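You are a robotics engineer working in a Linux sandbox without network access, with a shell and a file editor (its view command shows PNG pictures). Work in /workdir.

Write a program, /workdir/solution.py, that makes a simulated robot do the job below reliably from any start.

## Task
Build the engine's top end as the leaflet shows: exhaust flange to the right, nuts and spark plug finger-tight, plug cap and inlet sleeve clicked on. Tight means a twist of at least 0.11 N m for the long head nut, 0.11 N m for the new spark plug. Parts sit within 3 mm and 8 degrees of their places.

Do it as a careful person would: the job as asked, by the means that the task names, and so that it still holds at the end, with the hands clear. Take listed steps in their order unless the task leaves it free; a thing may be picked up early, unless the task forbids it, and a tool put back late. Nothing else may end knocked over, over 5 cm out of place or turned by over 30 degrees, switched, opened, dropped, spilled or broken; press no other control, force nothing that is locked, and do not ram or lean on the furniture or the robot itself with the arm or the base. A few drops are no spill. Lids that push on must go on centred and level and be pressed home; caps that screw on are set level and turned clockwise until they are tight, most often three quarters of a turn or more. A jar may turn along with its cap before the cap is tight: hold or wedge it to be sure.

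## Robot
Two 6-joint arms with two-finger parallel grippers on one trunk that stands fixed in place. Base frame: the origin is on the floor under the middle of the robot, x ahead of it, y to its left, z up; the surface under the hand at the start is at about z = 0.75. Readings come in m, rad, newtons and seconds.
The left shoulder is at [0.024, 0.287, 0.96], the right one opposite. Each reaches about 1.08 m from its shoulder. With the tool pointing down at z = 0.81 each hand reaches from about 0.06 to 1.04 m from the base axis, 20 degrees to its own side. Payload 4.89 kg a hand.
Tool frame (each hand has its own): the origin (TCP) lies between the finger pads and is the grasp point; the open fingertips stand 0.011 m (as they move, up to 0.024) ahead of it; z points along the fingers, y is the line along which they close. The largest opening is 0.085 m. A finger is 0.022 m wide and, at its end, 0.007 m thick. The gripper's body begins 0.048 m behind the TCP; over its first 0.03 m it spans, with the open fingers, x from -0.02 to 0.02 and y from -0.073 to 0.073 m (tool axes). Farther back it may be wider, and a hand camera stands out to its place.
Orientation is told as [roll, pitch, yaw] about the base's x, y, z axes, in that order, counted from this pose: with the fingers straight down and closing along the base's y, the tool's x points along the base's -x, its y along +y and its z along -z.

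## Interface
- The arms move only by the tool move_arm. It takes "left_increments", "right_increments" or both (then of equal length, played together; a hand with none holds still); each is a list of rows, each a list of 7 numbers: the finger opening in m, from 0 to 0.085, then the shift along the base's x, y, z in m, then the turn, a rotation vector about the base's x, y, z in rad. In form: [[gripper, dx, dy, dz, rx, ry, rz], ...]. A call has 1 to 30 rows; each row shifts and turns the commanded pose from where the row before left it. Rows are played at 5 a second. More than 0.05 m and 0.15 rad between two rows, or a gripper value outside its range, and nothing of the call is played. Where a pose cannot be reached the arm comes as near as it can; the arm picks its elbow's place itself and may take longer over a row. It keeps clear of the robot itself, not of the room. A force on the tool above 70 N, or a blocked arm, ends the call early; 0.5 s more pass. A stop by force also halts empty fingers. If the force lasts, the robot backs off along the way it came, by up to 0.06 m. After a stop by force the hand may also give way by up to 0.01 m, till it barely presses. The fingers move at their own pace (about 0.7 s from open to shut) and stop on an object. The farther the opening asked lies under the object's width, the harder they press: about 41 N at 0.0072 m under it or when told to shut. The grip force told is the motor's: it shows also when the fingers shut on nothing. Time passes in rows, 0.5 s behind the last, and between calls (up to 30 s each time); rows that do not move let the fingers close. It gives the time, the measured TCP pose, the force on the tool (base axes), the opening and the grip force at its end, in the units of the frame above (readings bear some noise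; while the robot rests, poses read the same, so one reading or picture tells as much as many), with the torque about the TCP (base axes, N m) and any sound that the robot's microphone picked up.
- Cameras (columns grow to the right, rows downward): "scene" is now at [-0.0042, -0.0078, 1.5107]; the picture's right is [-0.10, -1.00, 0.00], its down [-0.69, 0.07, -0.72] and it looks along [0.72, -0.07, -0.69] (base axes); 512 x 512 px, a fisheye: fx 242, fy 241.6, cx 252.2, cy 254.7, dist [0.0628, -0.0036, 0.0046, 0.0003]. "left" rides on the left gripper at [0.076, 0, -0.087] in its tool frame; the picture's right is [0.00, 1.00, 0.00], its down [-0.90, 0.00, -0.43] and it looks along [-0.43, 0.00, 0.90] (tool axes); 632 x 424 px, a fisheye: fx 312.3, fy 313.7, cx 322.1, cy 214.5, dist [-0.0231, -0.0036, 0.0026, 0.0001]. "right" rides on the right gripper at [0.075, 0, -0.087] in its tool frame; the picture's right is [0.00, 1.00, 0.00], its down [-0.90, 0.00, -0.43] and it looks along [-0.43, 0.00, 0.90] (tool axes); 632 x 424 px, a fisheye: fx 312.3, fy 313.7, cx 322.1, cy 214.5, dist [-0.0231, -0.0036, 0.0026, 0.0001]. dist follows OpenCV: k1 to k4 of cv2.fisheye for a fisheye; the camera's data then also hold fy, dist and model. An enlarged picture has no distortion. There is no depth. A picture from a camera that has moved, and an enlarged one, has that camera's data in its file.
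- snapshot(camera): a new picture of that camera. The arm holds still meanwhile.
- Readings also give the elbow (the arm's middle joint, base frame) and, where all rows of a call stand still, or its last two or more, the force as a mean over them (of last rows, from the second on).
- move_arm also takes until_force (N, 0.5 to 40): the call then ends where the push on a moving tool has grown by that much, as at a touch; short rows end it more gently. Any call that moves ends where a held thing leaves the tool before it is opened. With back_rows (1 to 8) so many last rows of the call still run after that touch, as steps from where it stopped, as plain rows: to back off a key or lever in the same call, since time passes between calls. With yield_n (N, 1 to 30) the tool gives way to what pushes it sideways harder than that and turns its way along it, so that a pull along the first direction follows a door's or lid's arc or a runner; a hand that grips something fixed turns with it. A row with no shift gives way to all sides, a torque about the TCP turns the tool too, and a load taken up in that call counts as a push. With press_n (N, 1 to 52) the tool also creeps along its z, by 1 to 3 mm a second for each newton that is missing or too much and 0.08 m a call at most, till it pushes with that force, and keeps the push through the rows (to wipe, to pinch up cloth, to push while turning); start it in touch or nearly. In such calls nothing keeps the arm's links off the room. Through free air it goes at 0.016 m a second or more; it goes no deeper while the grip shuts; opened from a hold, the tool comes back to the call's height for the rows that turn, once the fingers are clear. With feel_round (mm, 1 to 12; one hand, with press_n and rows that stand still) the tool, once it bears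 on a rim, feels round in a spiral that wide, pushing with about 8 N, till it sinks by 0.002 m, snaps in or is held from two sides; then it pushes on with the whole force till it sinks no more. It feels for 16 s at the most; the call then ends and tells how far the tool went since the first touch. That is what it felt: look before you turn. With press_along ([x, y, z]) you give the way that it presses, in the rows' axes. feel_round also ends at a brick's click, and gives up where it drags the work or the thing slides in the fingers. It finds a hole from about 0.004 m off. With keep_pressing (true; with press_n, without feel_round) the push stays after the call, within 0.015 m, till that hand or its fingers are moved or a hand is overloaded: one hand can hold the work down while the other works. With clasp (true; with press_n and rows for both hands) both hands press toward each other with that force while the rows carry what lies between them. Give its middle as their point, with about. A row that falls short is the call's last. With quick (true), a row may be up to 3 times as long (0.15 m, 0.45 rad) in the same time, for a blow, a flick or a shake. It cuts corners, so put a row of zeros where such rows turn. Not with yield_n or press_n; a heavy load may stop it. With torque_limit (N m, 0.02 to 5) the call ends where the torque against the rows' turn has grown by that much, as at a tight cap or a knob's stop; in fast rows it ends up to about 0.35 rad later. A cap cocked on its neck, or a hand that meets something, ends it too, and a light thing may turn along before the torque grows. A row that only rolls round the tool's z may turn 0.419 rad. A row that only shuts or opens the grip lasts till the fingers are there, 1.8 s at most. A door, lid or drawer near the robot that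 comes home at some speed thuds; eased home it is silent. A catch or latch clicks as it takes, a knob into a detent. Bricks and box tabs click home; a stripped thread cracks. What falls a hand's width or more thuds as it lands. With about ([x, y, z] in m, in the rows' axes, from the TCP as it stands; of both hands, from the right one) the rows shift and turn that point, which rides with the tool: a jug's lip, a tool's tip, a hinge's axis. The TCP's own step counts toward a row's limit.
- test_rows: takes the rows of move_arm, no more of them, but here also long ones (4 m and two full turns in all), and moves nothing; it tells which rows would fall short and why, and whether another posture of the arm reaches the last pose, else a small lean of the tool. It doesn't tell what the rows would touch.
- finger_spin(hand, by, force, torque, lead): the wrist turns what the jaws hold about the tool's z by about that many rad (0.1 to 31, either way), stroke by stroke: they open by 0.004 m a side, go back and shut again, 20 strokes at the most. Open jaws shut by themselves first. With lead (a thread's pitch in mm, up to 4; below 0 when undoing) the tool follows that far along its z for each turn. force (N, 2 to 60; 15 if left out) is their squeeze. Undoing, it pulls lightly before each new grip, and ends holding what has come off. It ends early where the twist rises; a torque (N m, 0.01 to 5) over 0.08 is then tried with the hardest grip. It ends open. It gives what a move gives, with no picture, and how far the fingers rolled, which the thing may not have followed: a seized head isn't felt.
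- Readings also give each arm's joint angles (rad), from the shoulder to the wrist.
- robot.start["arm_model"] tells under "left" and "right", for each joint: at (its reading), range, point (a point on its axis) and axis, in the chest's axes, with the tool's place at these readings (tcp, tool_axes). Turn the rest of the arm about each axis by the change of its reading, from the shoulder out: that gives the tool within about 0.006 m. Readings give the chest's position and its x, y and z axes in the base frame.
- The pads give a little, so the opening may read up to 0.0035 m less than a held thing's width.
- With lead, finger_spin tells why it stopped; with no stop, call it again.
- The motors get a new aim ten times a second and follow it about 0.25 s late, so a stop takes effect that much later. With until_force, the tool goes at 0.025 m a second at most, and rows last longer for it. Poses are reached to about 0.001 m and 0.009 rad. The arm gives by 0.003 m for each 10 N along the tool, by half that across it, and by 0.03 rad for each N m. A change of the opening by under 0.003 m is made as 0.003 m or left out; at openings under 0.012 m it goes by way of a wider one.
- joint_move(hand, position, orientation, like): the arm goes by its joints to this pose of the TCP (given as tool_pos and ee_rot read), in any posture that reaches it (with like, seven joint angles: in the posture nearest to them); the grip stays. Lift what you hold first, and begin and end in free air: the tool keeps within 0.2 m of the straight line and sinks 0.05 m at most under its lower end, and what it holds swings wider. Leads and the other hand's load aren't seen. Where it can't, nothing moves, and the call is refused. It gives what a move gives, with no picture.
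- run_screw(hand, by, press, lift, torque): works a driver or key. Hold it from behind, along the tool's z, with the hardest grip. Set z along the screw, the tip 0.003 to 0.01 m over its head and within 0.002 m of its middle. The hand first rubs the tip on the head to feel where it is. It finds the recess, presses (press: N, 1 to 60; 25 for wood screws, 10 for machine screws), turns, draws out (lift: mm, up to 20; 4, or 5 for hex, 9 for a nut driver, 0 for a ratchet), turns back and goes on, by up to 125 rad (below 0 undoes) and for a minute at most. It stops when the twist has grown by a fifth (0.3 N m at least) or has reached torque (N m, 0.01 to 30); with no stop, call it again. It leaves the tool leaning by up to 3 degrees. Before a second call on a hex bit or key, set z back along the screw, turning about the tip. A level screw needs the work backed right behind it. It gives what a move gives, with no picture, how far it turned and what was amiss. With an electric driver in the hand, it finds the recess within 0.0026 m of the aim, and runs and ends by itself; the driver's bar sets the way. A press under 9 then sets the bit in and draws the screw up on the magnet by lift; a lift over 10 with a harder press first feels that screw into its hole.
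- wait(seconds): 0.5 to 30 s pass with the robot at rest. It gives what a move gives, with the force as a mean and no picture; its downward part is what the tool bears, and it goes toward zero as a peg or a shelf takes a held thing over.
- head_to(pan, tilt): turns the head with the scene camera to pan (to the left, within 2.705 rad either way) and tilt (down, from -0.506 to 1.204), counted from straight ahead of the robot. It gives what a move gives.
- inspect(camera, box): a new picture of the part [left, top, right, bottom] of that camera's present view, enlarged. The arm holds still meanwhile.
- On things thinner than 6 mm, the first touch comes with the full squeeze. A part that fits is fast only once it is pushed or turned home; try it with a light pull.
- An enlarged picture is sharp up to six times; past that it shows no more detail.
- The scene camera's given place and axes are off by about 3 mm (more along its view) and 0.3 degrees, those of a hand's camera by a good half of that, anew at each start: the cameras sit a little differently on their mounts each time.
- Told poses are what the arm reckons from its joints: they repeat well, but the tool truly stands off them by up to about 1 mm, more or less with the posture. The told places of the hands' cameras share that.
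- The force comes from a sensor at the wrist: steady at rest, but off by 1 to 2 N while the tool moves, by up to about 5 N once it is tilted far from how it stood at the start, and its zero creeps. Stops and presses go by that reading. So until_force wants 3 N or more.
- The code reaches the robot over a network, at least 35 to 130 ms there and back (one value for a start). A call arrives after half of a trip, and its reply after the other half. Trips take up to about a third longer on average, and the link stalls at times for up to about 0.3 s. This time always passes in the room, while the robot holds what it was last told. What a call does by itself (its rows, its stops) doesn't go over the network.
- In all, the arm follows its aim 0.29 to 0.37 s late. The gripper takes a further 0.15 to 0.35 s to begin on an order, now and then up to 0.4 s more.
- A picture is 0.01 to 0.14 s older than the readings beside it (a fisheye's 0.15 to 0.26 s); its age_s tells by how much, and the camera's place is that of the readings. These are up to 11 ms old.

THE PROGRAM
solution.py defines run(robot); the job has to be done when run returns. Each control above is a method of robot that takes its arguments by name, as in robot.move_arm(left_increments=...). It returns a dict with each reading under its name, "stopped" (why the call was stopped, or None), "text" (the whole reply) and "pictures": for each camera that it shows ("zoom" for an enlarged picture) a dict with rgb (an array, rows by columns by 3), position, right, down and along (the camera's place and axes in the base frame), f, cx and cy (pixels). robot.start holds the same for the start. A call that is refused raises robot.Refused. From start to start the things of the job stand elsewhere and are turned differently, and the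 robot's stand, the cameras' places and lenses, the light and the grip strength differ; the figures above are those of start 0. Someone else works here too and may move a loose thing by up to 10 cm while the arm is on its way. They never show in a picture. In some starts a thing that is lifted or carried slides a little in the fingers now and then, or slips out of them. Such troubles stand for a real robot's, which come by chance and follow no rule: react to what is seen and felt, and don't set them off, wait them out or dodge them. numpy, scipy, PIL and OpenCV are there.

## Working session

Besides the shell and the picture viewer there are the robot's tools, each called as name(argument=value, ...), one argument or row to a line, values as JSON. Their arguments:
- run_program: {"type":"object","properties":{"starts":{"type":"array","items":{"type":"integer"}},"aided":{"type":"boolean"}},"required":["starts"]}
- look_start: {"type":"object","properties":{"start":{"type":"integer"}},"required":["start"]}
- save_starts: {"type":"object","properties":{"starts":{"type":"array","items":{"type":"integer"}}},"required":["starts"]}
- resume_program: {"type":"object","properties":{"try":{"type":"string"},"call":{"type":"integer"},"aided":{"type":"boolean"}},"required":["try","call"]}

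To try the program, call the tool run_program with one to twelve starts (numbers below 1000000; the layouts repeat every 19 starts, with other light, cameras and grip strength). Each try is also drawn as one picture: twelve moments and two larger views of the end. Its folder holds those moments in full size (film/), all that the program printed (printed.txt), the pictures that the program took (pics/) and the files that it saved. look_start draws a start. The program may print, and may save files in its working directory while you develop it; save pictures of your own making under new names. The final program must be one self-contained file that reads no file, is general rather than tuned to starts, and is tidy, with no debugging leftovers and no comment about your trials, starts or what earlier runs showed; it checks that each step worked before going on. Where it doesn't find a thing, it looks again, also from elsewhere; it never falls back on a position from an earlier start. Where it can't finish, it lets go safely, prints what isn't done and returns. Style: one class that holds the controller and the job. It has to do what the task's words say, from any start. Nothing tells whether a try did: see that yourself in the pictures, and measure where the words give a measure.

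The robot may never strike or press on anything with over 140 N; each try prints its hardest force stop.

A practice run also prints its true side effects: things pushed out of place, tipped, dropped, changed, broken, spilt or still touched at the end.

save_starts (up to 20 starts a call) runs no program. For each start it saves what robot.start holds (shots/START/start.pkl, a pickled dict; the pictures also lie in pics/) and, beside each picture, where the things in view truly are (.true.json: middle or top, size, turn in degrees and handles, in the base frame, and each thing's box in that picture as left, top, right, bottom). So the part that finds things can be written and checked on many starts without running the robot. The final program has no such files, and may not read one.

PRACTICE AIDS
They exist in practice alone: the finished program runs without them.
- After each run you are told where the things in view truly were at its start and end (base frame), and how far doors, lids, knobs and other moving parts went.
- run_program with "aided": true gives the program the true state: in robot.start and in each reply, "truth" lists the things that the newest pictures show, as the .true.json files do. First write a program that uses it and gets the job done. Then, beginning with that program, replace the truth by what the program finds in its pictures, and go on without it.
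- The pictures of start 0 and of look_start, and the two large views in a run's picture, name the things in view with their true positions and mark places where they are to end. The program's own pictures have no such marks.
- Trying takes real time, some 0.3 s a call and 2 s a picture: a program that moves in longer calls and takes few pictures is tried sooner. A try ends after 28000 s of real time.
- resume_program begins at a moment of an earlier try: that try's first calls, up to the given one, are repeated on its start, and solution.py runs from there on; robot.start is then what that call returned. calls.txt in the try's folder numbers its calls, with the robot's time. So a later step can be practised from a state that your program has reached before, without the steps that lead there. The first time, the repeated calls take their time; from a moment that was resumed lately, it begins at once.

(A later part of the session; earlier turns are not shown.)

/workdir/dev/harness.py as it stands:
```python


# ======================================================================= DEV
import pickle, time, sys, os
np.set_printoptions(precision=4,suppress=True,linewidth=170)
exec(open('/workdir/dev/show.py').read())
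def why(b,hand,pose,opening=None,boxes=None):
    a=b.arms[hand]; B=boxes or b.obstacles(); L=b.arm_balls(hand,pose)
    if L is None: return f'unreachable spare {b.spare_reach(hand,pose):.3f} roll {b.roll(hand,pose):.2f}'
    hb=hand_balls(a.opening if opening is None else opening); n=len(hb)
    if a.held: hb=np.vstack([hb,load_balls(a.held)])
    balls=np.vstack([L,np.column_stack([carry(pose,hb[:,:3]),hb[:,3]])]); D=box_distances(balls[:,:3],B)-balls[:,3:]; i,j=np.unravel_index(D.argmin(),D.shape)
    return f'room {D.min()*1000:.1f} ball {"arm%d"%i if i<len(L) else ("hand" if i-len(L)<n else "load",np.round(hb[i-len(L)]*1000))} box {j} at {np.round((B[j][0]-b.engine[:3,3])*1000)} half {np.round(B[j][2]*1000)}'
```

run_program(
  starts=[1,3,6,7,9,10,11,12,13,14],
)

```text
start 1: the program ran to its end; ended at 80 s after 39 calls; force stops 0; side effects: none; picture: runs/013_start1/film.png
truly, at the start (base frame, m): green foot gasket middle [0.801, 0.263, 0.763], turned -90.0 degrees; cylinder barrel middle [0.673, 0.119, 0.785], turned -89.0 degrees; copper head gasket middle [0.682, 0.265, 0.763], turned -90.0 degrees; cylinder head middle [0.828, 0.123, 0.765], turned 75.0 degrees; hollow dowel middle [0.73, -0.28, 0.758], turned -70.0 degrees; hollow dowel middle [0.634, 0.019, 0.758], turned -2.0 degrees; head washer middle [0.743, -0.218, 0.763], turned -90.0 degrees; head washer middle [0.651, -0.218, 0.763], turned -90.0 degrees; head washer middle [0.697, -0.218, 0.763], turned -90.0 degrees; head washer middle [0.789, -0.218, 0.763], turned -90.0 degrees; long head nut middle [0.659, -0.317, 0.756], turned -148.0 degrees; long head nut middle [0.627, -0.143, 0.756], turned -45.0 degrees; long head nut middle [0.875, -0.275, 0.756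], turned 49.0 degrees; long head nut middle [0.615, -0.264, 0.756], turned 47.0 degrees; new spark plug middle [0.628, -0.434, 0.76], turned 174.0 degrees; red plug cap middle [0.785, -0.304, 0.76], turned -82.0 degrees
truly, at the end (base frame, m): green foot gasket middle [0.801, 0.263, 0.763], turned -90.0 degrees; cylinder barrel middle [0.673, 0.119, 0.785], turned -89.0 degrees; copper head gasket middle [0.682, 0.265, 0.763], turned -90.0 degrees; cylinder head middle [0.828, 0.123, 0.765], turned 75.0 degrees; hollow dowel middle [0.73, -0.28, 0.758], turned -70.0 degrees; hollow dowel middle [0.634, 0.019, 0.758], turned -2.0 degrees; head washer middle [0.743, -0.218, 0.763], turned -90.0 degrees; head washer middle [0.651, -0.218, 0.763], turned -90.0 degrees; head washer middle [0.697, -0.218, 0.763], turned -90.0 degrees; head washer middle [0.789, -0.218, 0.763], turned -90.0 degrees; long head nut middle [0.659, -0.317, 0.756], turned -148.0 degrees; long head nut middle [0.627, -0.143, 0.756], turned -45.0 degrees; long head nut middle [0.875, -0.275, 0.756], turned 49.0 degrees; long head nut middle [0.615, -0.264, 0.756], turned 47.0 degrees; new spark plug middle [0.628, -0.434, 0.76], turned 174.0 degrees; red plug cap middle [0.785, -0.304, 0.76], turned -82.0 degrees
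scene [ 0.776 -0.072  0.75 ] 0.0 [0.184 0.016 0.   ]
cal left 0.85 [ 0.7745 -0.0705  0.7509] -0.0004 [2.5996 2.0977 1.6834] [-0.0019  0.0007 -0.0001]
cal right 0.88 [ 0.774  -0.0702  0.7506] 0.0 [ 0.1414  2.4471 -1.0608] [-0.0023  0.0044 -0.0003]
clock 79.4

start 3: the program ran to its end; ended at 81 s after 39 calls; force stops 0; side effects: none; picture: runs/013_start3/film.png
truly, at the start (base frame, m): green foot gasket middle [0.805, 0.265, 0.763], turned -90.0 degrees; cylinder barrel middle [0.686, 0.088, 0.785], turned -126.0 degrees; copper head gasket middle [0.682, 0.265, 0.763], turned -90.0 degrees; cylinder head middle [0.853, 0.102, 0.765], turned 85.0 degrees; hollow dowel middle [0.857, -0.552, 0.758], turned 167.0 degrees; head washer middle [0.743, -0.218, 0.763], turned -90.0 degrees; head washer middle [0.651, -0.218, 0.763], turned -90.0 degrees; head washer middle [0.697, -0.218, 0.763], turned -90.0 degrees; head washer middle [0.789, -0.218, 0.763], turned -90.0 degrees; long head nut middle [0.657, -0.17, 0.756], turned 69.0 degrees; long head nut middle [0.694, -0.26, 0.762], turned -86.0 degrees; long head nut middle [0.887, -0.272, 0.756], turned -53.0 degrees; long head nut middle [0.825, -0.266, 0.756], turned 132.0 degrees; new spark plug middle [0.66, -0.41, 0.789], turned -90.0 degrees; red plug cap middle [0.898, -0.329, 0.76], turned 120.0 degrees; inlet sleeve middle [0.803, -0.492, 0.766], turned -160.0 degrees
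truly, at the end (base frame, m): green foot gasket middle [0.805, 0.265, 0.763], turned -90.0 degrees; cylinder barrel middle [0.686, 0.088, 0.785], turned -126.0 degrees; copper head gasket middle [0.682, 0.265, 0.763], turned -90.0 degrees; cylinder head middle [0.853, 0.102, 0.765], turned 85.0 degrees; hollow dowel middle [0.857, -0.552, 0.758], turned 167.0 degrees; hollow dowel middle [0.867, -0.169, 0.758], turned 137.0 degrees; head washer middle [0.743, -0.218, 0.763], turned -90.0 degrees; head washer middle [0.651, -0.218, 0.763], turned -90.0 degrees; head washer middle [0.697, -0.218, 0.763], turned -90.0 degrees; head washer middle [0.789, -0.218, 0.763], turned -90.0 degrees; long head nut middle [0.657, -0.17, 0.756], turned 69.0 degrees; long head nut middle [0.694, -0.26, 0.762], turned -86.0 degrees; long head nut middle [0.887, -0.272, 0.756], turned -53.0 degrees; long head nut middle [0.825, -0.266, 0.756], turned 132.0 degrees; new spark plug middle [0.66, -0.41, 0.789], turned -90.0 degrees; red plug cap middle [0.898, -0.329, 0.76], turned 120.0 degrees
scene [ 0.772 -0.068  0.75 ] 0.0 [ 0.188 -0.096  0.   ]
cal left 0.9 [ 0.7754 -0.069   0.7504] 0.0014 [-1.3469 -1.4557  1.453 ] [-0.0011  0.0022 -0.0027]
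cal right 0.9 [ 0.7754 -0.0696  0.7503] 0.0011 [-1.4393 -0.5512  0.6672] [-0.0005  0.0027 -0.0034]
clock 80.3

start 6: the program ran to its end; ended at 78 s after 39 calls; force stops 0; side effects: none; picture: runs/013_start6/film.png
truly, at the start (base frame, m): green foot gasket middle [0.805, 0.265, 0.763], turned -90.0 degrees; cylinder barrel middle [0.677, 0.128, 0.785], turned -111.0 degrees; copper head gasket middle [0.685, 0.265, 0.763], turned -92.0 degrees; cylinder head middle [0.855, 0.087, 0.765], turned -27.0 degrees; hollow dowel middle [0.809, -0.435, 0.758], turned 126.0 degrees; head washer middle [0.743, -0.218, 0.763], turned -90.0 degrees; head washer middle [0.651, -0.218, 0.763], turned -90.0 degrees; head washer middle [0.697, -0.218, 0.763], turned -90.0 degrees; head washer middle [0.789, -0.218, 0.763], turned -90.0 degrees; long head nut middle [0.631, -0.338, 0.756], turned -24.0 degrees; long head nut middle [0.787, -0.385, 0.756], turned -91.0 degrees; long head nut middle [0.91, -0.182, 0.756], turned -122.0 degrees; long head nut middle [0.706, -0.288, 0.756], turned -100.0 degrees; new spark plug middle [0.709, -0.447, 0.76], turned -80.0 degrees; red plug cap middle [0.864, -0.287, 0.76], turned 104.0 degrees; inlet sleeve middle [0.923, -0.4, 0.766], turned 138.0 degrees
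truly, at the end (base frame, m): green foot gasket middle [0.805, 0.265, 0.763], turned -90.0 degrees; cylinder barrel middle [0.677, 0.128, 0.785], turned -111.0 degrees; copper head gasket middle [0.685, 0.265, 0.763], turned -92.0 degrees; cylinder head middle [0.855, 0.087, 0.765], turned -27.0 degrees; hollow dowel middle [0.809, -0.435, 0.758], turned 126.0 degrees; hollow dowel middle [0.847, -0.222, 0.758], turned -171.0 degrees; head washer middle [0.743, -0.218, 0.763], turned -90.0 degrees; head washer middle [0.651, -0.218, 0.763], turned -90.0 degrees; head washer middle [0.697, -0.218, 0.763], turned -90.0 degrees; head washer middle [0.789, -0.218, 0.763], turned -90.0 degrees; long head nut middle [0.631, -0.338, 0.756], turned -24.0 degrees; long head nut middle [0.787, -0.385, 0.756], turned -91.0 degrees; long head nut middle [0.91, -0.182, 0.756], turned -122.0 degrees; long head nut middle [0.706, -0.288, 0.756], turned -100.0 degrees; new spark plug middle [0.709, -0.447, 0.76], turned -80.0 degrees; red plug cap middle [0.864, -0.287, 0.76], turned 104.0 degrees
scene [ 0.78  -0.068  0.75 ] 0.0 [ 0.196 -0.036  0.   ]
cal left 0.84 [ 0.7743 -0.0693  0.75  ] -0.0009 [-1.011   1.8459  0.0583] [ 0.0024 -0.0015 -0.0008]
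cal right 0.91 [ 0.7747 -0.069   0.7505] 0.0001 [-0.6917  0.5819  2.96  ] [-0.001   0.0019 -0.0011]
clock 77.6

start 7: the program ran to its end; ended at 75 s after 37 calls; force stops 0; side effects: none; picture: runs/013_start7/film.png
truly, at the start (base frame, m): green foot gasket middle [0.855, 0.215, 0.763], turned -90.0 degrees; cylinder barrel middle [0.739, 0.031, 0.785], turned -81.0 degrees; copper head gasket middle [0.732, 0.215, 0.763], turned -90.0 degrees; cylinder head middle [0.89, 0.055, 0.765], turned 27.0 degrees; hollow dowel middle [0.667, -0.318, 0.758], turned -25.0 degrees; head washer middle [0.793, -0.268, 0.763], turned -90.0 degrees; head washer middle [0.701, -0.268, 0.763], turned -90.0 degrees; head washer middle [0.747, -0.268, 0.763], turned -90.0 degrees; long head nut middle [0.726, -0.359, 0.756], turned 1.0 degrees; long head nut middle [0.773, -0.315, 0.756], turned -67.0 degrees; long head nut middle [0.923, -0.327, 0.756], turned 163.0 degrees; long head nut middle [0.88, -0.364, 0.756], turned -130.0 degrees; new spark plug middle [0.741, -0.451, 0.759], turned -169.0 degrees; red plug cap middle [0.939, -0.383, 0.76], turned -57.0 degrees; inlet sleeve middle [0.8, -0.485, 0.766], turned 168.0 degrees
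truly, at the end (base frame, m): green foot gasket middle [0.855, 0.215, 0.763], turned -90.0 degrees; cylinder barrel middle [0.739, 0.031, 0.785], turned -81.0 degrees; copper head gasket middle [0.732, 0.215, 0.763], turned -90.0 degrees; cylinder head middle [0.89, 0.055, 0.765], turned 27.0 degrees; hollow dowel middle [0.956, -0.238, 0.758], turned 120.0 degrees; hollow dowel middle [0.667, -0.318, 0.758], turned -25.0 degrees; head washer middle [0.793, -0.268, 0.763], turned -90.0 degrees; head washer middle [0.701, -0.268, 0.763], turned -90.0 degrees; head washer middle [0.747, -0.268, 0.763], turned -90.0 degrees; head washer middle [0.839, -0.268, 0.763], turned -90.0 degrees; long head nut middle [0.726, -0.359, 0.756], turned 1.0 degrees; long head nut middle [0.773, -0.315, 0.756], turned -67.0 degrees; long head nut middle [0.923, -0.327, 0.756], turned 163.0 degrees; long head nut middle [0.88, -0.364, 0.756], turned -130.0 degrees; new spark plug middle [0.741, -0.451, 0.759], turned -169.0 degrees; red plug cap middle [0.939, -0.383, 0.76], turned -57.0 degrees
scene [ 0.812 -0.112  0.75 ] 0.0 [ 0.176 -0.068  0.   ]
cal left 0.79 [ 0.8261 -0.12    0.7507] -0.0014 [-0.7559 -0.1084 -2.2283] [-0.002  -0.0049 -0.0027]
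cal right 0.84 [ 0.8261 -0.1206  0.7513] -0.0017 [ 0.5456  1.5026 -0.6953] [-0.0009 -0.0009  0.0021]
clock 75.2

start 9: the program ran to its end; ended at 77 s after 39 calls; force stops 0; side effects: none; picture: runs/013_start9/film.png
truly, at the start (base frame, m): green foot gasket middle [0.805, 0.365, 0.763], turned -90.0 degrees; cylinder barrel middle [0.666, 0.239, 0.785], turned -88.0 degrees; copper head gasket middle [0.682, 0.365, 0.763], turned -90.0 degrees; cylinder head middle [0.85, 0.226, 0.765], turned 93.0 degrees; hollow dowel middle [0.638, -0.396, 0.758], turned -70.0 degrees; hollow dowel middle [0.916, 0.0, 0.758], turned 20.0 degrees; head washer middle [0.743, -0.118, 0.763], turned -90.0 degrees; head washer middle [0.651, -0.118, 0.763], turned -90.0 degrees; head washer middle [0.697, -0.118, 0.763], turned -90.0 degrees; head washer middle [0.789, -0.118, 0.763], turned -90.0 degrees; long head nut middle [0.754, -0.215, 0.756], turned -175.0 degrees; long head nut middle [0.816, -0.164, 0.756], turned -70.0 degrees; long head nut middle [0.885, -0.09, 0.756], turned -14.0 degrees; long head nut middle [0.718, -0.198, 0.756], turned 7.0 degrees; new spark plug middle [0.625, -0.283, 0.76], turned 108.0 degrees; red plug cap middle [0.821, -0.294, 0.76], turned 55.0 degrees
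truly, at the end (base frame, m): green foot gasket middle [0.805, 0.365, 0.763], turned -90.0 degrees; cylinder barrel middle [0.666, 0.239, 0.785], turned -88.0 degrees; copper head gasket middle [0.682, 0.365, 0.763], turned -90.0 degrees; cylinder head middle [0.85, 0.226, 0.765], turned 93.0 degrees; hollow dowel middle [0.638, -0.396, 0.758], turned -70.0 degrees; hollow dowel middle [0.916, 0.0, 0.758], turned 20.0 degrees; head washer middle [0.743, -0.118, 0.763], turned -90.0 degrees; head washer middle [0.651, -0.118, 0.763], turned -90.0 degrees; head washer middle [0.697, -0.118, 0.763], turned -90.0 degrees; head washer middle [0.789, -0.118, 0.763], turned -90.0 degrees; long head nut middle [0.754, -0.215, 0.756], turned -175.0 degrees; long head nut middle [0.816, -0.164, 0.756], turned -70.0 degrees; long head nut middle [0.885, -0.09, 0.756], turned -14.0 degrees; long head nut middle [0.718, -0.198, 0.756], turned 7.0 degrees; new spark plug middle [0.625, -0.283, 0.76], turned 108.0 degrees; red plug cap middle [0.821, -0.294, 0.76], turned 55.0 degrees
scene [0.78 0.04 0.75] 0.0 [0.2  0.06 0.  ]
cal left 0.9 [0.7762 0.0309 0.7511] 0.0012 [-1.3     0.204  -1.7641] [-0.0011 -0.0008 -0.0038]
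cal right 0.9 [0.776  0.0302 0.752 ] -0.002 [-0.5558 -1.7563  3.9588] [-0.0003  0.0001  0.0026]
clock 76.5

start 10: the program ran to its end; ended at 81 s after 39 calls; force stops 0; side effects: none; picture: runs/013_start10/film.png
truly, at the start (base frame, m): green foot gasket middle [0.855, 0.215, 0.763], turned -90.0 degrees; cylinder barrel middle [0.706, 0.081, 0.785], turned 167.0 degrees; copper head gasket middle [0.732, 0.215, 0.763], turned -90.0 degrees; cylinder head middle [0.898, 0.039, 0.765], turned -95.0 degrees; hollow dowel middle [0.779, -0.549, 0.758], turned -97.0 degrees; head washer middle [0.793, -0.268, 0.763], turned -90.0 degrees; head washer middle [0.701, -0.268, 0.763], turned -90.0 degrees; head washer middle [0.747, -0.268, 0.763], turned -90.0 degrees; head washer middle [0.839, -0.268, 0.763], turned -90.0 degrees; long head nut middle [0.66, -0.193, 0.756], turned -112.0 degrees; long head nut middle [0.727, -0.227, 0.756], turned 76.0 degrees; long head nut middle [0.905, -0.261, 0.756], turned -4.0 degrees; long head nut middle [0.778, -0.329, 0.756], turned 49.0 degrees; new spark plug middle [0.682, -0.35, 0.76], turned 87.0 degrees; red plug cap middle [0.847, -0.352, 0.76], turned -24.0 degrees; inlet sleeve middle [0.71, -0.412, 0.766], turned -161.0 degrees
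truly, at the end (base frame, m): green foot gasket middle [0.855, 0.215, 0.763], turned -90.0 degrees; cylinder barrel middle [0.706, 0.081, 0.785], turned 167.0 degrees; copper head gasket middle [0.732, 0.215, 0.763], turned -90.0 degrees; cylinder head middle [0.898, 0.039, 0.765], turned -95.0 degrees; hollow dowel middle [0.779, -0.549, 0.758], turned -97.0 degrees; hollow dowel middle [0.93, -0.124, 0.758], turned -126.0 degrees; head washer middle [0.793, -0.268, 0.763], turned -90.0 degrees; head washer middle [0.701, -0.268, 0.763], turned -90.0 degrees; head washer middle [0.747, -0.268, 0.763], turned -90.0 degrees; head washer middle [0.839, -0.268, 0.763], turned -90.0 degrees; long head nut middle [0.66, -0.193, 0.756], turned -112.0 degrees; long head nut middle [0.727, -0.227, 0.756], turned 76.0 degrees; long head nut middle [0.905, -0.261, 0.756], turned -4.0 degrees; long head nut middle [0.778, -0.329, 0.756], turned 49.0 degrees; new spark plug middle [0.682, -0.35, 0.76], turned 87.0 degrees; red plug cap middle [0.847, -0.352, 0.76], turned -24.0 degrees
scene [ 0.832 -0.112  0.75 ] 0.0 [ 0.168 -0.028  0.   ]
cal left 0.81 [ 0.826  -0.1184  0.7516] 0.0017 [-1.0606 -0.1809  3.0703] [-0.0016 -0.0007  0.0033]
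cal right 0.89 [ 0.8255 -0.1197  0.7497] 0.0012 [-0.3441 -0.1503 -0.4858] [-0.0023  0.0002  0.0016]
clock 81.0

start 11: the program ran to its end; ended at 77 s after 39 calls; force stops 0; side effects: none; picture: runs/013_start11/film.png
truly, at the start (base frame, m): green foot gasket middle [0.805, 0.215, 0.763], turned -90.0 degrees; cylinder barrel middle [0.722, 0.078, 0.785], turned 94.0 degrees; copper head gasket middle [0.681, 0.215, 0.763], turned -92.0 degrees; cylinder head middle [0.855, 0.08, 0.765], turned 81.0 degrees; hollow dowel middle [0.635, -0.223, 0.758], turned 158.0 degrees; hollow dowel middle [0.847, -0.391, 0.758], turned -66.0 degrees; head washer middle [0.743, -0.268, 0.763], turned -90.0 degrees; head washer middle [0.651, -0.268, 0.763], turned -90.0 degrees; head washer middle [0.697, -0.268, 0.763], turned -90.0 degrees; head washer middle [0.789, -0.268, 0.763], turned -90.0 degrees; long head nut middle [0.659, -0.344, 0.756], turned 158.0 degrees; long head nut middle [0.801, -0.412, 0.756], turned -156.0 degrees; long head nut middle [0.884, -0.256, 0.756], turned -1.0 degrees; long head nut middle [0.739, -0.377, 0.756], turned -38.0 degrees; new spark plug middle [0.695, -0.568, 0.76], turned 146.0 degrees; red plug cap middle [0.885, -0.306, 0.76], turned 176.0 degrees
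truly, at the end (base frame, m): green foot gasket middle [0.805, 0.215, 0.763], turned -90.0 degrees; cylinder barrel middle [0.722, 0.078, 0.785], turned 94.0 degrees; copper head gasket middle [0.681, 0.215, 0.763], turned -92.0 degrees; cylinder head middle [0.855, 0.08, 0.765], turned 81.0 degrees; hollow dowel middle [0.635, -0.223, 0.758], turned 158.0 degrees; hollow dowel middle [0.847, -0.391, 0.758], turned -66.0 degrees; head washer middle [0.743, -0.268, 0.763], turned -90.0 degrees; head washer middle [0.651, -0.268, 0.763], turned -90.0 degrees; head washer middle [0.697, -0.268, 0.763], turned -90.0 degrees; head washer middle [0.789, -0.268, 0.763], turned -90.0 degrees; long head nut middle [0.659, -0.344, 0.756], turned 158.0 degrees; long head nut middle [0.801, -0.412, 0.756], turned -156.0 degrees; long head nut middle [0.884, -0.256, 0.756], turned -1.0 degrees; long head nut middle [0.739, -0.377, 0.756], turned -38.0 degrees; new spark plug middle [0.695, -0.568, 0.76], turned 146.0 degrees; red plug cap middle [0.885, -0.306, 0.76], turned 176.0 degrees
scene [ 0.776 -0.116  0.75 ] 0.0 [ 0.188 -0.044  0.   ]
cal left 0.86 [ 0.7745 -0.119   0.7505] 0.0004 [ 0.2298  1.5673 -1.8563] [0.0003 0.0003 0.001 ]
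cal right 0.89 [ 0.7753 -0.1189  0.7515] -0.001 [-0.3412 -0.4792  4.3053] [-0.0032  0.0026  0.002 ]
clock 77.3

start 12: the program ran to its end; ended at 78 s after 39 calls; force stops 0; side effects: none; picture: runs/013_start12/film.png
truly, at the start (base frame, m): green foot gasket middle [0.805, 0.315, 0.763], turned -90.0 degrees; cylinder barrel middle [0.645, 0.179, 0.785], turned 81.0 degrees; copper head gasket middle [0.682, 0.315, 0.763], turned -90.0 degrees; cylinder head middle [0.791, 0.14, 0.765], turned -19.0 degrees; hollow dowel middle [0.625, -0.115, 0.758], turned 159.0 degrees; hollow dowel middle [0.77, -0.37, 0.758], turned -30.0 degrees; head washer middle [0.743, -0.168, 0.763], turned -90.0 degrees; head washer middle [0.651, -0.168, 0.763], turned -90.0 degrees; head washer middle [0.697, -0.168, 0.763], turned -90.0 degrees; head washer middle [0.789, -0.168, 0.763], turned -90.0 degrees; long head nut middle [0.717, -0.289, 0.756], turned -99.0 degrees; long head nut middle [0.632, -0.251, 0.756], turned 115.0 degrees; long head nut middle [0.843, -0.157, 0.756], turned -116.0 degrees; long head nut middle [0.794, -0.13, 0.756], turned -19.0 degrees; new spark plug middle [0.823, -0.308, 0.76], turned -21.0 degrees; red plug cap middle [0.828, -0.236, 0.773], turned -105.0 degrees
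truly, at the end (base frame, m): green foot gasket middle [0.805, 0.315, 0.763], turned -90.0 degrees; cylinder barrel middle [0.645, 0.179, 0.785], turned 81.0 degrees; copper head gasket middle [0.682, 0.315, 0.763], turned -90.0 degrees; cylinder head middle [0.791, 0.14, 0.765], turned -19.0 degrees; hollow dowel middle [0.625, -0.115, 0.758], turned 159.0 degrees; hollow dowel middle [0.77, -0.37, 0.758], turned -30.0 degrees; head washer middle [0.743, -0.168, 0.763], turned -90.0 degrees; head washer middle [0.651, -0.168, 0.763], turned -90.0 degrees; head washer middle [0.697, -0.168, 0.763], turned -90.0 degrees; head washer middle [0.789, -0.168, 0.763], turned -90.0 degrees; long head nut middle [0.717, -0.289, 0.756], turned -99.0 degrees; long head nut middle [0.632, -0.251, 0.756], turned 115.0 degrees; long head nut middle [0.843, -0.157, 0.756], turned -116.0 degrees; long head nut middle [0.794, -0.13, 0.756], turned -19.0 degrees; new spark plug middle [0.823, -0.308, 0.76], turned -21.0 degrees; red plug cap middle [0.828, -0.236, 0.773], turned -105.0 degrees
scene [ 0.78  -0.008  0.75 ] 0.0 [0.108 0.012 0.   ]
cal left 0.86 [ 0.7756 -0.0202  0.7506] -0.0006 [-1.252   0.128   2.5165] [-0.0012 -0.0045  0.0023]
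cal right 0.81 [ 0.7752 -0.0202  0.7504] -0.0015 [-0.2971 -0.511  -2.7262] [-0.0011 -0.0019  0.0031]
clock 77.9

start 13: the program ran to its end; ended at 77 s after 39 calls; force stops 0; side effects: none; picture: runs/013_start13/film.png
truly, at the start (base frame, m): green foot gasket middle [0.855, 0.365, 0.763], turned -90.0 degrees; cylinder barrel middle [0.756, 0.227, 0.785], turned -2.0 degrees; copper head gasket middle [0.732, 0.365, 0.763], turned -90.0 degrees; cylinder head middle [0.906, 0.234, 0.765], turned -72.0 degrees; hollow dowel middle [0.957, -0.382, 0.758], turned -119.0 degrees; hollow dowel middle [0.953, -0.16, 0.758], turned -94.0 degrees; head washer middle [0.793, -0.118, 0.763], turned -90.0 degrees; head washer middle [0.701, -0.118, 0.763], turned -90.0 degrees; head washer middle [0.747, -0.118, 0.763], turned -90.0 degrees; head washer middle [0.837, -0.118, 0.763], turned -91.0 degrees; long head nut middle [0.668, -0.235, 0.756], turned 166.0 degrees; long head nut middle [0.74, -0.239, 0.756], turned 152.0 degrees; long head nut middle [0.872, -0.191, 0.756], turned -32.0 degrees; long head nut middle [0.701, -0.183, 0.762], turned -59.0 degrees; new spark plug middle [0.8, -0.316, 0.76], turned 117.0 degrees; red plug cap middle [0.812, -0.24, 0.76], turned -111.0 degrees
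truly, at the end (base frame, m): green foot gasket middle [0.855, 0.365, 0.763], turned -90.0 degrees; cylinder barrel middle [0.756, 0.227, 0.785], turned -2.0 degrees; copper head gasket middle [0.732, 0.365, 0.763], turned -90.0 degrees; cylinder head middle [0.906, 0.234, 0.765], turned -72.0 degrees; hollow dowel middle [0.957, -0.382, 0.758], turned -119.0 degrees; hollow dowel middle [0.953, -0.16, 0.758], turned -94.0 degrees; head washer middle [0.793, -0.118, 0.763], turned -90.0 degrees; head washer middle [0.701, -0.118, 0.763], turned -90.0 degrees; head washer middle [0.747, -0.118, 0.763], turned -90.0 degrees; head washer middle [0.837, -0.118, 0.763], turned -91.0 degrees; long head nut middle [0.668, -0.235, 0.756], turned 166.0 degrees; long head nut middle [0.74, -0.239, 0.756], turned 152.0 degrees; long head nut middle [0.872, -0.191, 0.756], turned -32.0 degrees; long head nut middle [0.701, -0.183, 0.762], turned -59.0 degrees; new spark plug middle [0.8, -0.316, 0.76], turned 117.0 degrees; red plug cap middle [0.812, -0.24, 0.76], turned -111.0 degrees
scene [0.832 0.032 0.75 ] 0.0 [0.176 0.008 0.   ]
cal left 0.9 [0.826  0.0295 0.7508] 0.0011 [ 0.5315  0.6734 -0.0179] [-0.0006  0.0022 -0.0028]
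cal right 0.86 [0.8261 0.0296 0.7505] -0.0018 [ 0.2833 -0.4459 -1.2597] [-0.0027 -0.0008 -0.0024]
clock 76.6

start 14: the program ran to its end; ended at 78 s after 39 calls; force stops 0; side effects: none; picture: runs/013_start14/film.png
truly, at the start (base frame, m): green foot gasket middle [0.805, 0.265, 0.763], turned -90.0 degrees; cylinder barrel middle [0.668, 0.091, 0.785], turned -122.0 degrees; copper head gasket middle [0.682, 0.265, 0.763], turned -90.0 degrees; cylinder head middle [0.826, 0.133, 0.765], turned -88.0 degrees; hollow dowel middle [0.747, -0.457, 0.758], turned -145.0 degrees; hollow dowel middle [0.845, -0.283, 0.758], turned -95.0 degrees; head washer middle [0.743, -0.218, 0.763], turned -90.0 degrees; head washer middle [0.651, -0.218, 0.763], turned -90.0 degrees; head washer middle [0.697, -0.218, 0.763], turned -90.0 degrees; head washer middle [0.789, -0.218, 0.763], turned -90.0 degrees; long head nut middle [0.602, -0.196, 0.756], turned 49.0 degrees; long head nut middle [0.694, -0.364, 0.756], turned 172.0 degrees; long head nut middle [0.924, -0.266, 0.756], turned -74.0 degrees; long head nut middle [0.838, -0.186, 0.756], turned 74.0 degrees; new spark plug middle [0.652, -0.458, 0.76], turned 118.0 degrees; red plug cap middle [0.771, -0.328, 0.76], turned -142.0 degrees
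truly, at the end (base frame, m): green foot gasket middle [0.805, 0.265, 0.763], turned -90.0 degrees; cylinder barrel middle [0.668, 0.091, 0.785], turned -122.0 degrees; copper head gasket middle [0.682, 0.265, 0.763], turned -90.0 degrees; cylinder head middle [0.826, 0.133, 0.765], turned -88.0 degrees; hollow dowel middle [0.747, -0.457, 0.758], turned -145.0 degrees; hollow dowel middle [0.845, -0.283, 0.758], turned -95.0 degrees; head washer middle [0.743, -0.218, 0.763], turned -90.0 degrees; head washer middle [0.651, -0.218, 0.763], turned -90.0 degrees; head washer middle [0.697, -0.218, 0.763], turned -90.0 degrees; head washer middle [0.789, -0.218, 0.763], turned -90.0 degrees; long head nut middle [0.602, -0.196, 0.756], turned 49.0 degrees; long head nut middle [0.694, -0.364, 0.756], turned 172.0 degrees; long head nut middle [0.924, -0.266, 0.756], turned -74.0 degrees; long head nut middle [0.838, -0.186, 0.756], turned 74.0 degrees; new spark plug middle [0.652, -0.458, 0.76], turned 118.0 degrees; red plug cap middle [0.771, -0.328, 0.76], turned -142.0 degrees
scene [ 0.776 -0.068  0.75 ] 0.0 [0.144 0.1   0.   ]
cal left 0.81 [ 0.7745 -0.0694  0.7501] 0.0003 [-0.9301  0.3199  3.4548] [-0.0018 -0.0008  0.0016]
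cal right 0.76 [ 0.775  -0.0692  0.7511] -0.0001 [0.0598 1.1707 0.5134] [-0.0013 -0.003   0.0007]
clock 77.8
```

```bash
cd /workdir && ls -la . src dev && wc -l src/*.py dev/*.py && cat build.sh
```

```text
.:
total 116
drwxr-xr-x  9 agent agent  4096 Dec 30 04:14 .
drwxr-xr-x 22 root  root   4096 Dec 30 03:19 ..
drwxr-xr-x  2 agent agent  4096 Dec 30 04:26 __pycache__
-rwxr-xr-x  1 agent agent   349 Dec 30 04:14 build.sh
drwxr-xr-x  3 agent agent  4096 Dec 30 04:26 dev
drwxr-xr-x  2 agent agent  4096 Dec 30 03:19 pics
drwxr-xr-x 23 agent agent  4096 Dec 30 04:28 runs
drwxr-xr-x 21 agent agent  4096 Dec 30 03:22 shots
-rw-r--r--  1 agent agent 69363 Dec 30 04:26 solution.py
drwxr-xr-x  2 agent agent  4096 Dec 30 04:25 src
drwxr-xr-x  3 agent agent  4096 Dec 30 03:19 start0
-rw-r--r--  1 agent agent   587 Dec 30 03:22 truth.py

dev:
total 120
drwxr-xr-x 3 agent agent 4096 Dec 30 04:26 .
drwxr-xr-x 9 agent agent 4096 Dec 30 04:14 ..
drwxr-xr-x 2 agent agent 4096 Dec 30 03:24 __pycache__
-rw-r--r-- 1 agent agent  649 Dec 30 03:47 c1.py
-rw-r--r-- 1 agent agent 1584 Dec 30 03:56 c2.py
-rw-r--r-- 1 agent agent 1199 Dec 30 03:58 c3.py
-rw-r--r-- 1 agent agent  464 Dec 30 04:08 c4.py
-rw-r--r-- 1 agent agent  807 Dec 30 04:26 d1.py
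-rw-r--r-- 1 agent agent  937 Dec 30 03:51 harness.py
-rw-r--r-- 1 agent agent 1203 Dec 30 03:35 m2.py
-rw-r--r-- 1 agent agent 1901 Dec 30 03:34 m_engine.py
-rw-r--r-- 1 agent agent 2265 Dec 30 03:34 m_parts.py
-rw-r--r-- 1 agent agent 1290 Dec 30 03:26 meas.py
-rw-r--r-- 1 agent agent 1732 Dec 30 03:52 mock.py
-rw-r--r-- 1 agent agent  759 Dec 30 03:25 mont.py
-rw-r--r-- 1 agent agent 2250 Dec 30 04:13 p1.py
-rw-r--r-- 1 agent agent  289 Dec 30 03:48 runmock.py
-rw-r--r-- 1 agent agent 2117 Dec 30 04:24 show.py
-rw-r--r-- 1 agent agent  443 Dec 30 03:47 t.py
-rw-r--r-- 1 agent agent 7219 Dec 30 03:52 x1.py
-rw-r--r-- 1 agent agent 7725 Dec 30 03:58 x2.py
-rw-r--r-- 1 agent agent 6278 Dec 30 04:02 x3.py
-rw-r--r-- 1 agent agent  196 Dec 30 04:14 x4.py
-rw-r--r-- 1 agent agent  989 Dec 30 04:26 x5.py
-rw-r--r-- 1 agent agent 5266 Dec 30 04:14 xbase.py
-rw-r--r-- 1 agent agent 3488 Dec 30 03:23 xlib.py

src:
total 92
drwxr-xr-x 2 agent agent  4096 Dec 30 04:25 .
drwxr-xr-x 9 agent agent  4096 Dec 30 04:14 ..
-rw-r--r-- 1 agent agent   960 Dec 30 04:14 0_head.py
-rw-r--r-- 1 agent agent 10735 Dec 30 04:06 a_geo.py
-rw-r--r-- 1 agent agent  3374 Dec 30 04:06 b_space.py
-rw-r--r-- 1 agent agent 13221 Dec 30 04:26 c1_kinds.py
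-rw-r--r-- 1 agent agent  5369 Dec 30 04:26 c2_find.py
-rw-r--r-- 1 agent agent 13427 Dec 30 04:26 d_control.py
-rw-r--r-- 1 agent agent  4141 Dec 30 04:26 e_station.py
-rw-r--r-- 1 agent agent  4208 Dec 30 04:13 f_plan.py
-rw-r--r-- 1 agent agent  6736 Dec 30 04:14 g_handle.py
    36 src/0_head.py
   237 src/a_geo.py
    70 src/b_space.py
   253 src/c1_kinds.py
    85 src/c2_find.py
   260 src/d_control.py
    75 src/e_station.py
    65 src/f_plan.py
   125 src/g_handle.py
    13 dev/c1.py
    28 dev/c2.py
    19 dev/c3.py
     8 dev/c4.py
    10 dev/d1.py
    13 dev/harness.py
    16 dev/m2.py
    33 dev/m_engine.py
    26 dev/m_parts.py
    23 dev/meas.py
    30 dev/mock.py
    15 dev/mont.py
    34 dev/p1.py
     5 dev/runmock.py
    37 dev/show.py
     7 dev/t.py
    99 dev/x1.py
   105 dev/x2.py
    82 dev/x3.py
     5 dev/x4.py
    17 dev/x5.py
    77 dev/xbase.py
    67 dev/xlib.py
  1975 total
#!/bin/bash
# build.sh            -> final solution.py
# build.sh dev/x.py   -> solution.py = sources + dev harness + xbase + x.py
cd /workdir
cat src/*.py > /tmp/core.py
if [ -n "$1" ]; then cat /tmp/core.py dev/harness.py dev/xbase.py "$1" > solution.py; else cp /tmp/core.py solution.py; fi
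python3 -m py_compile solution.py && wc -l solution.py
```

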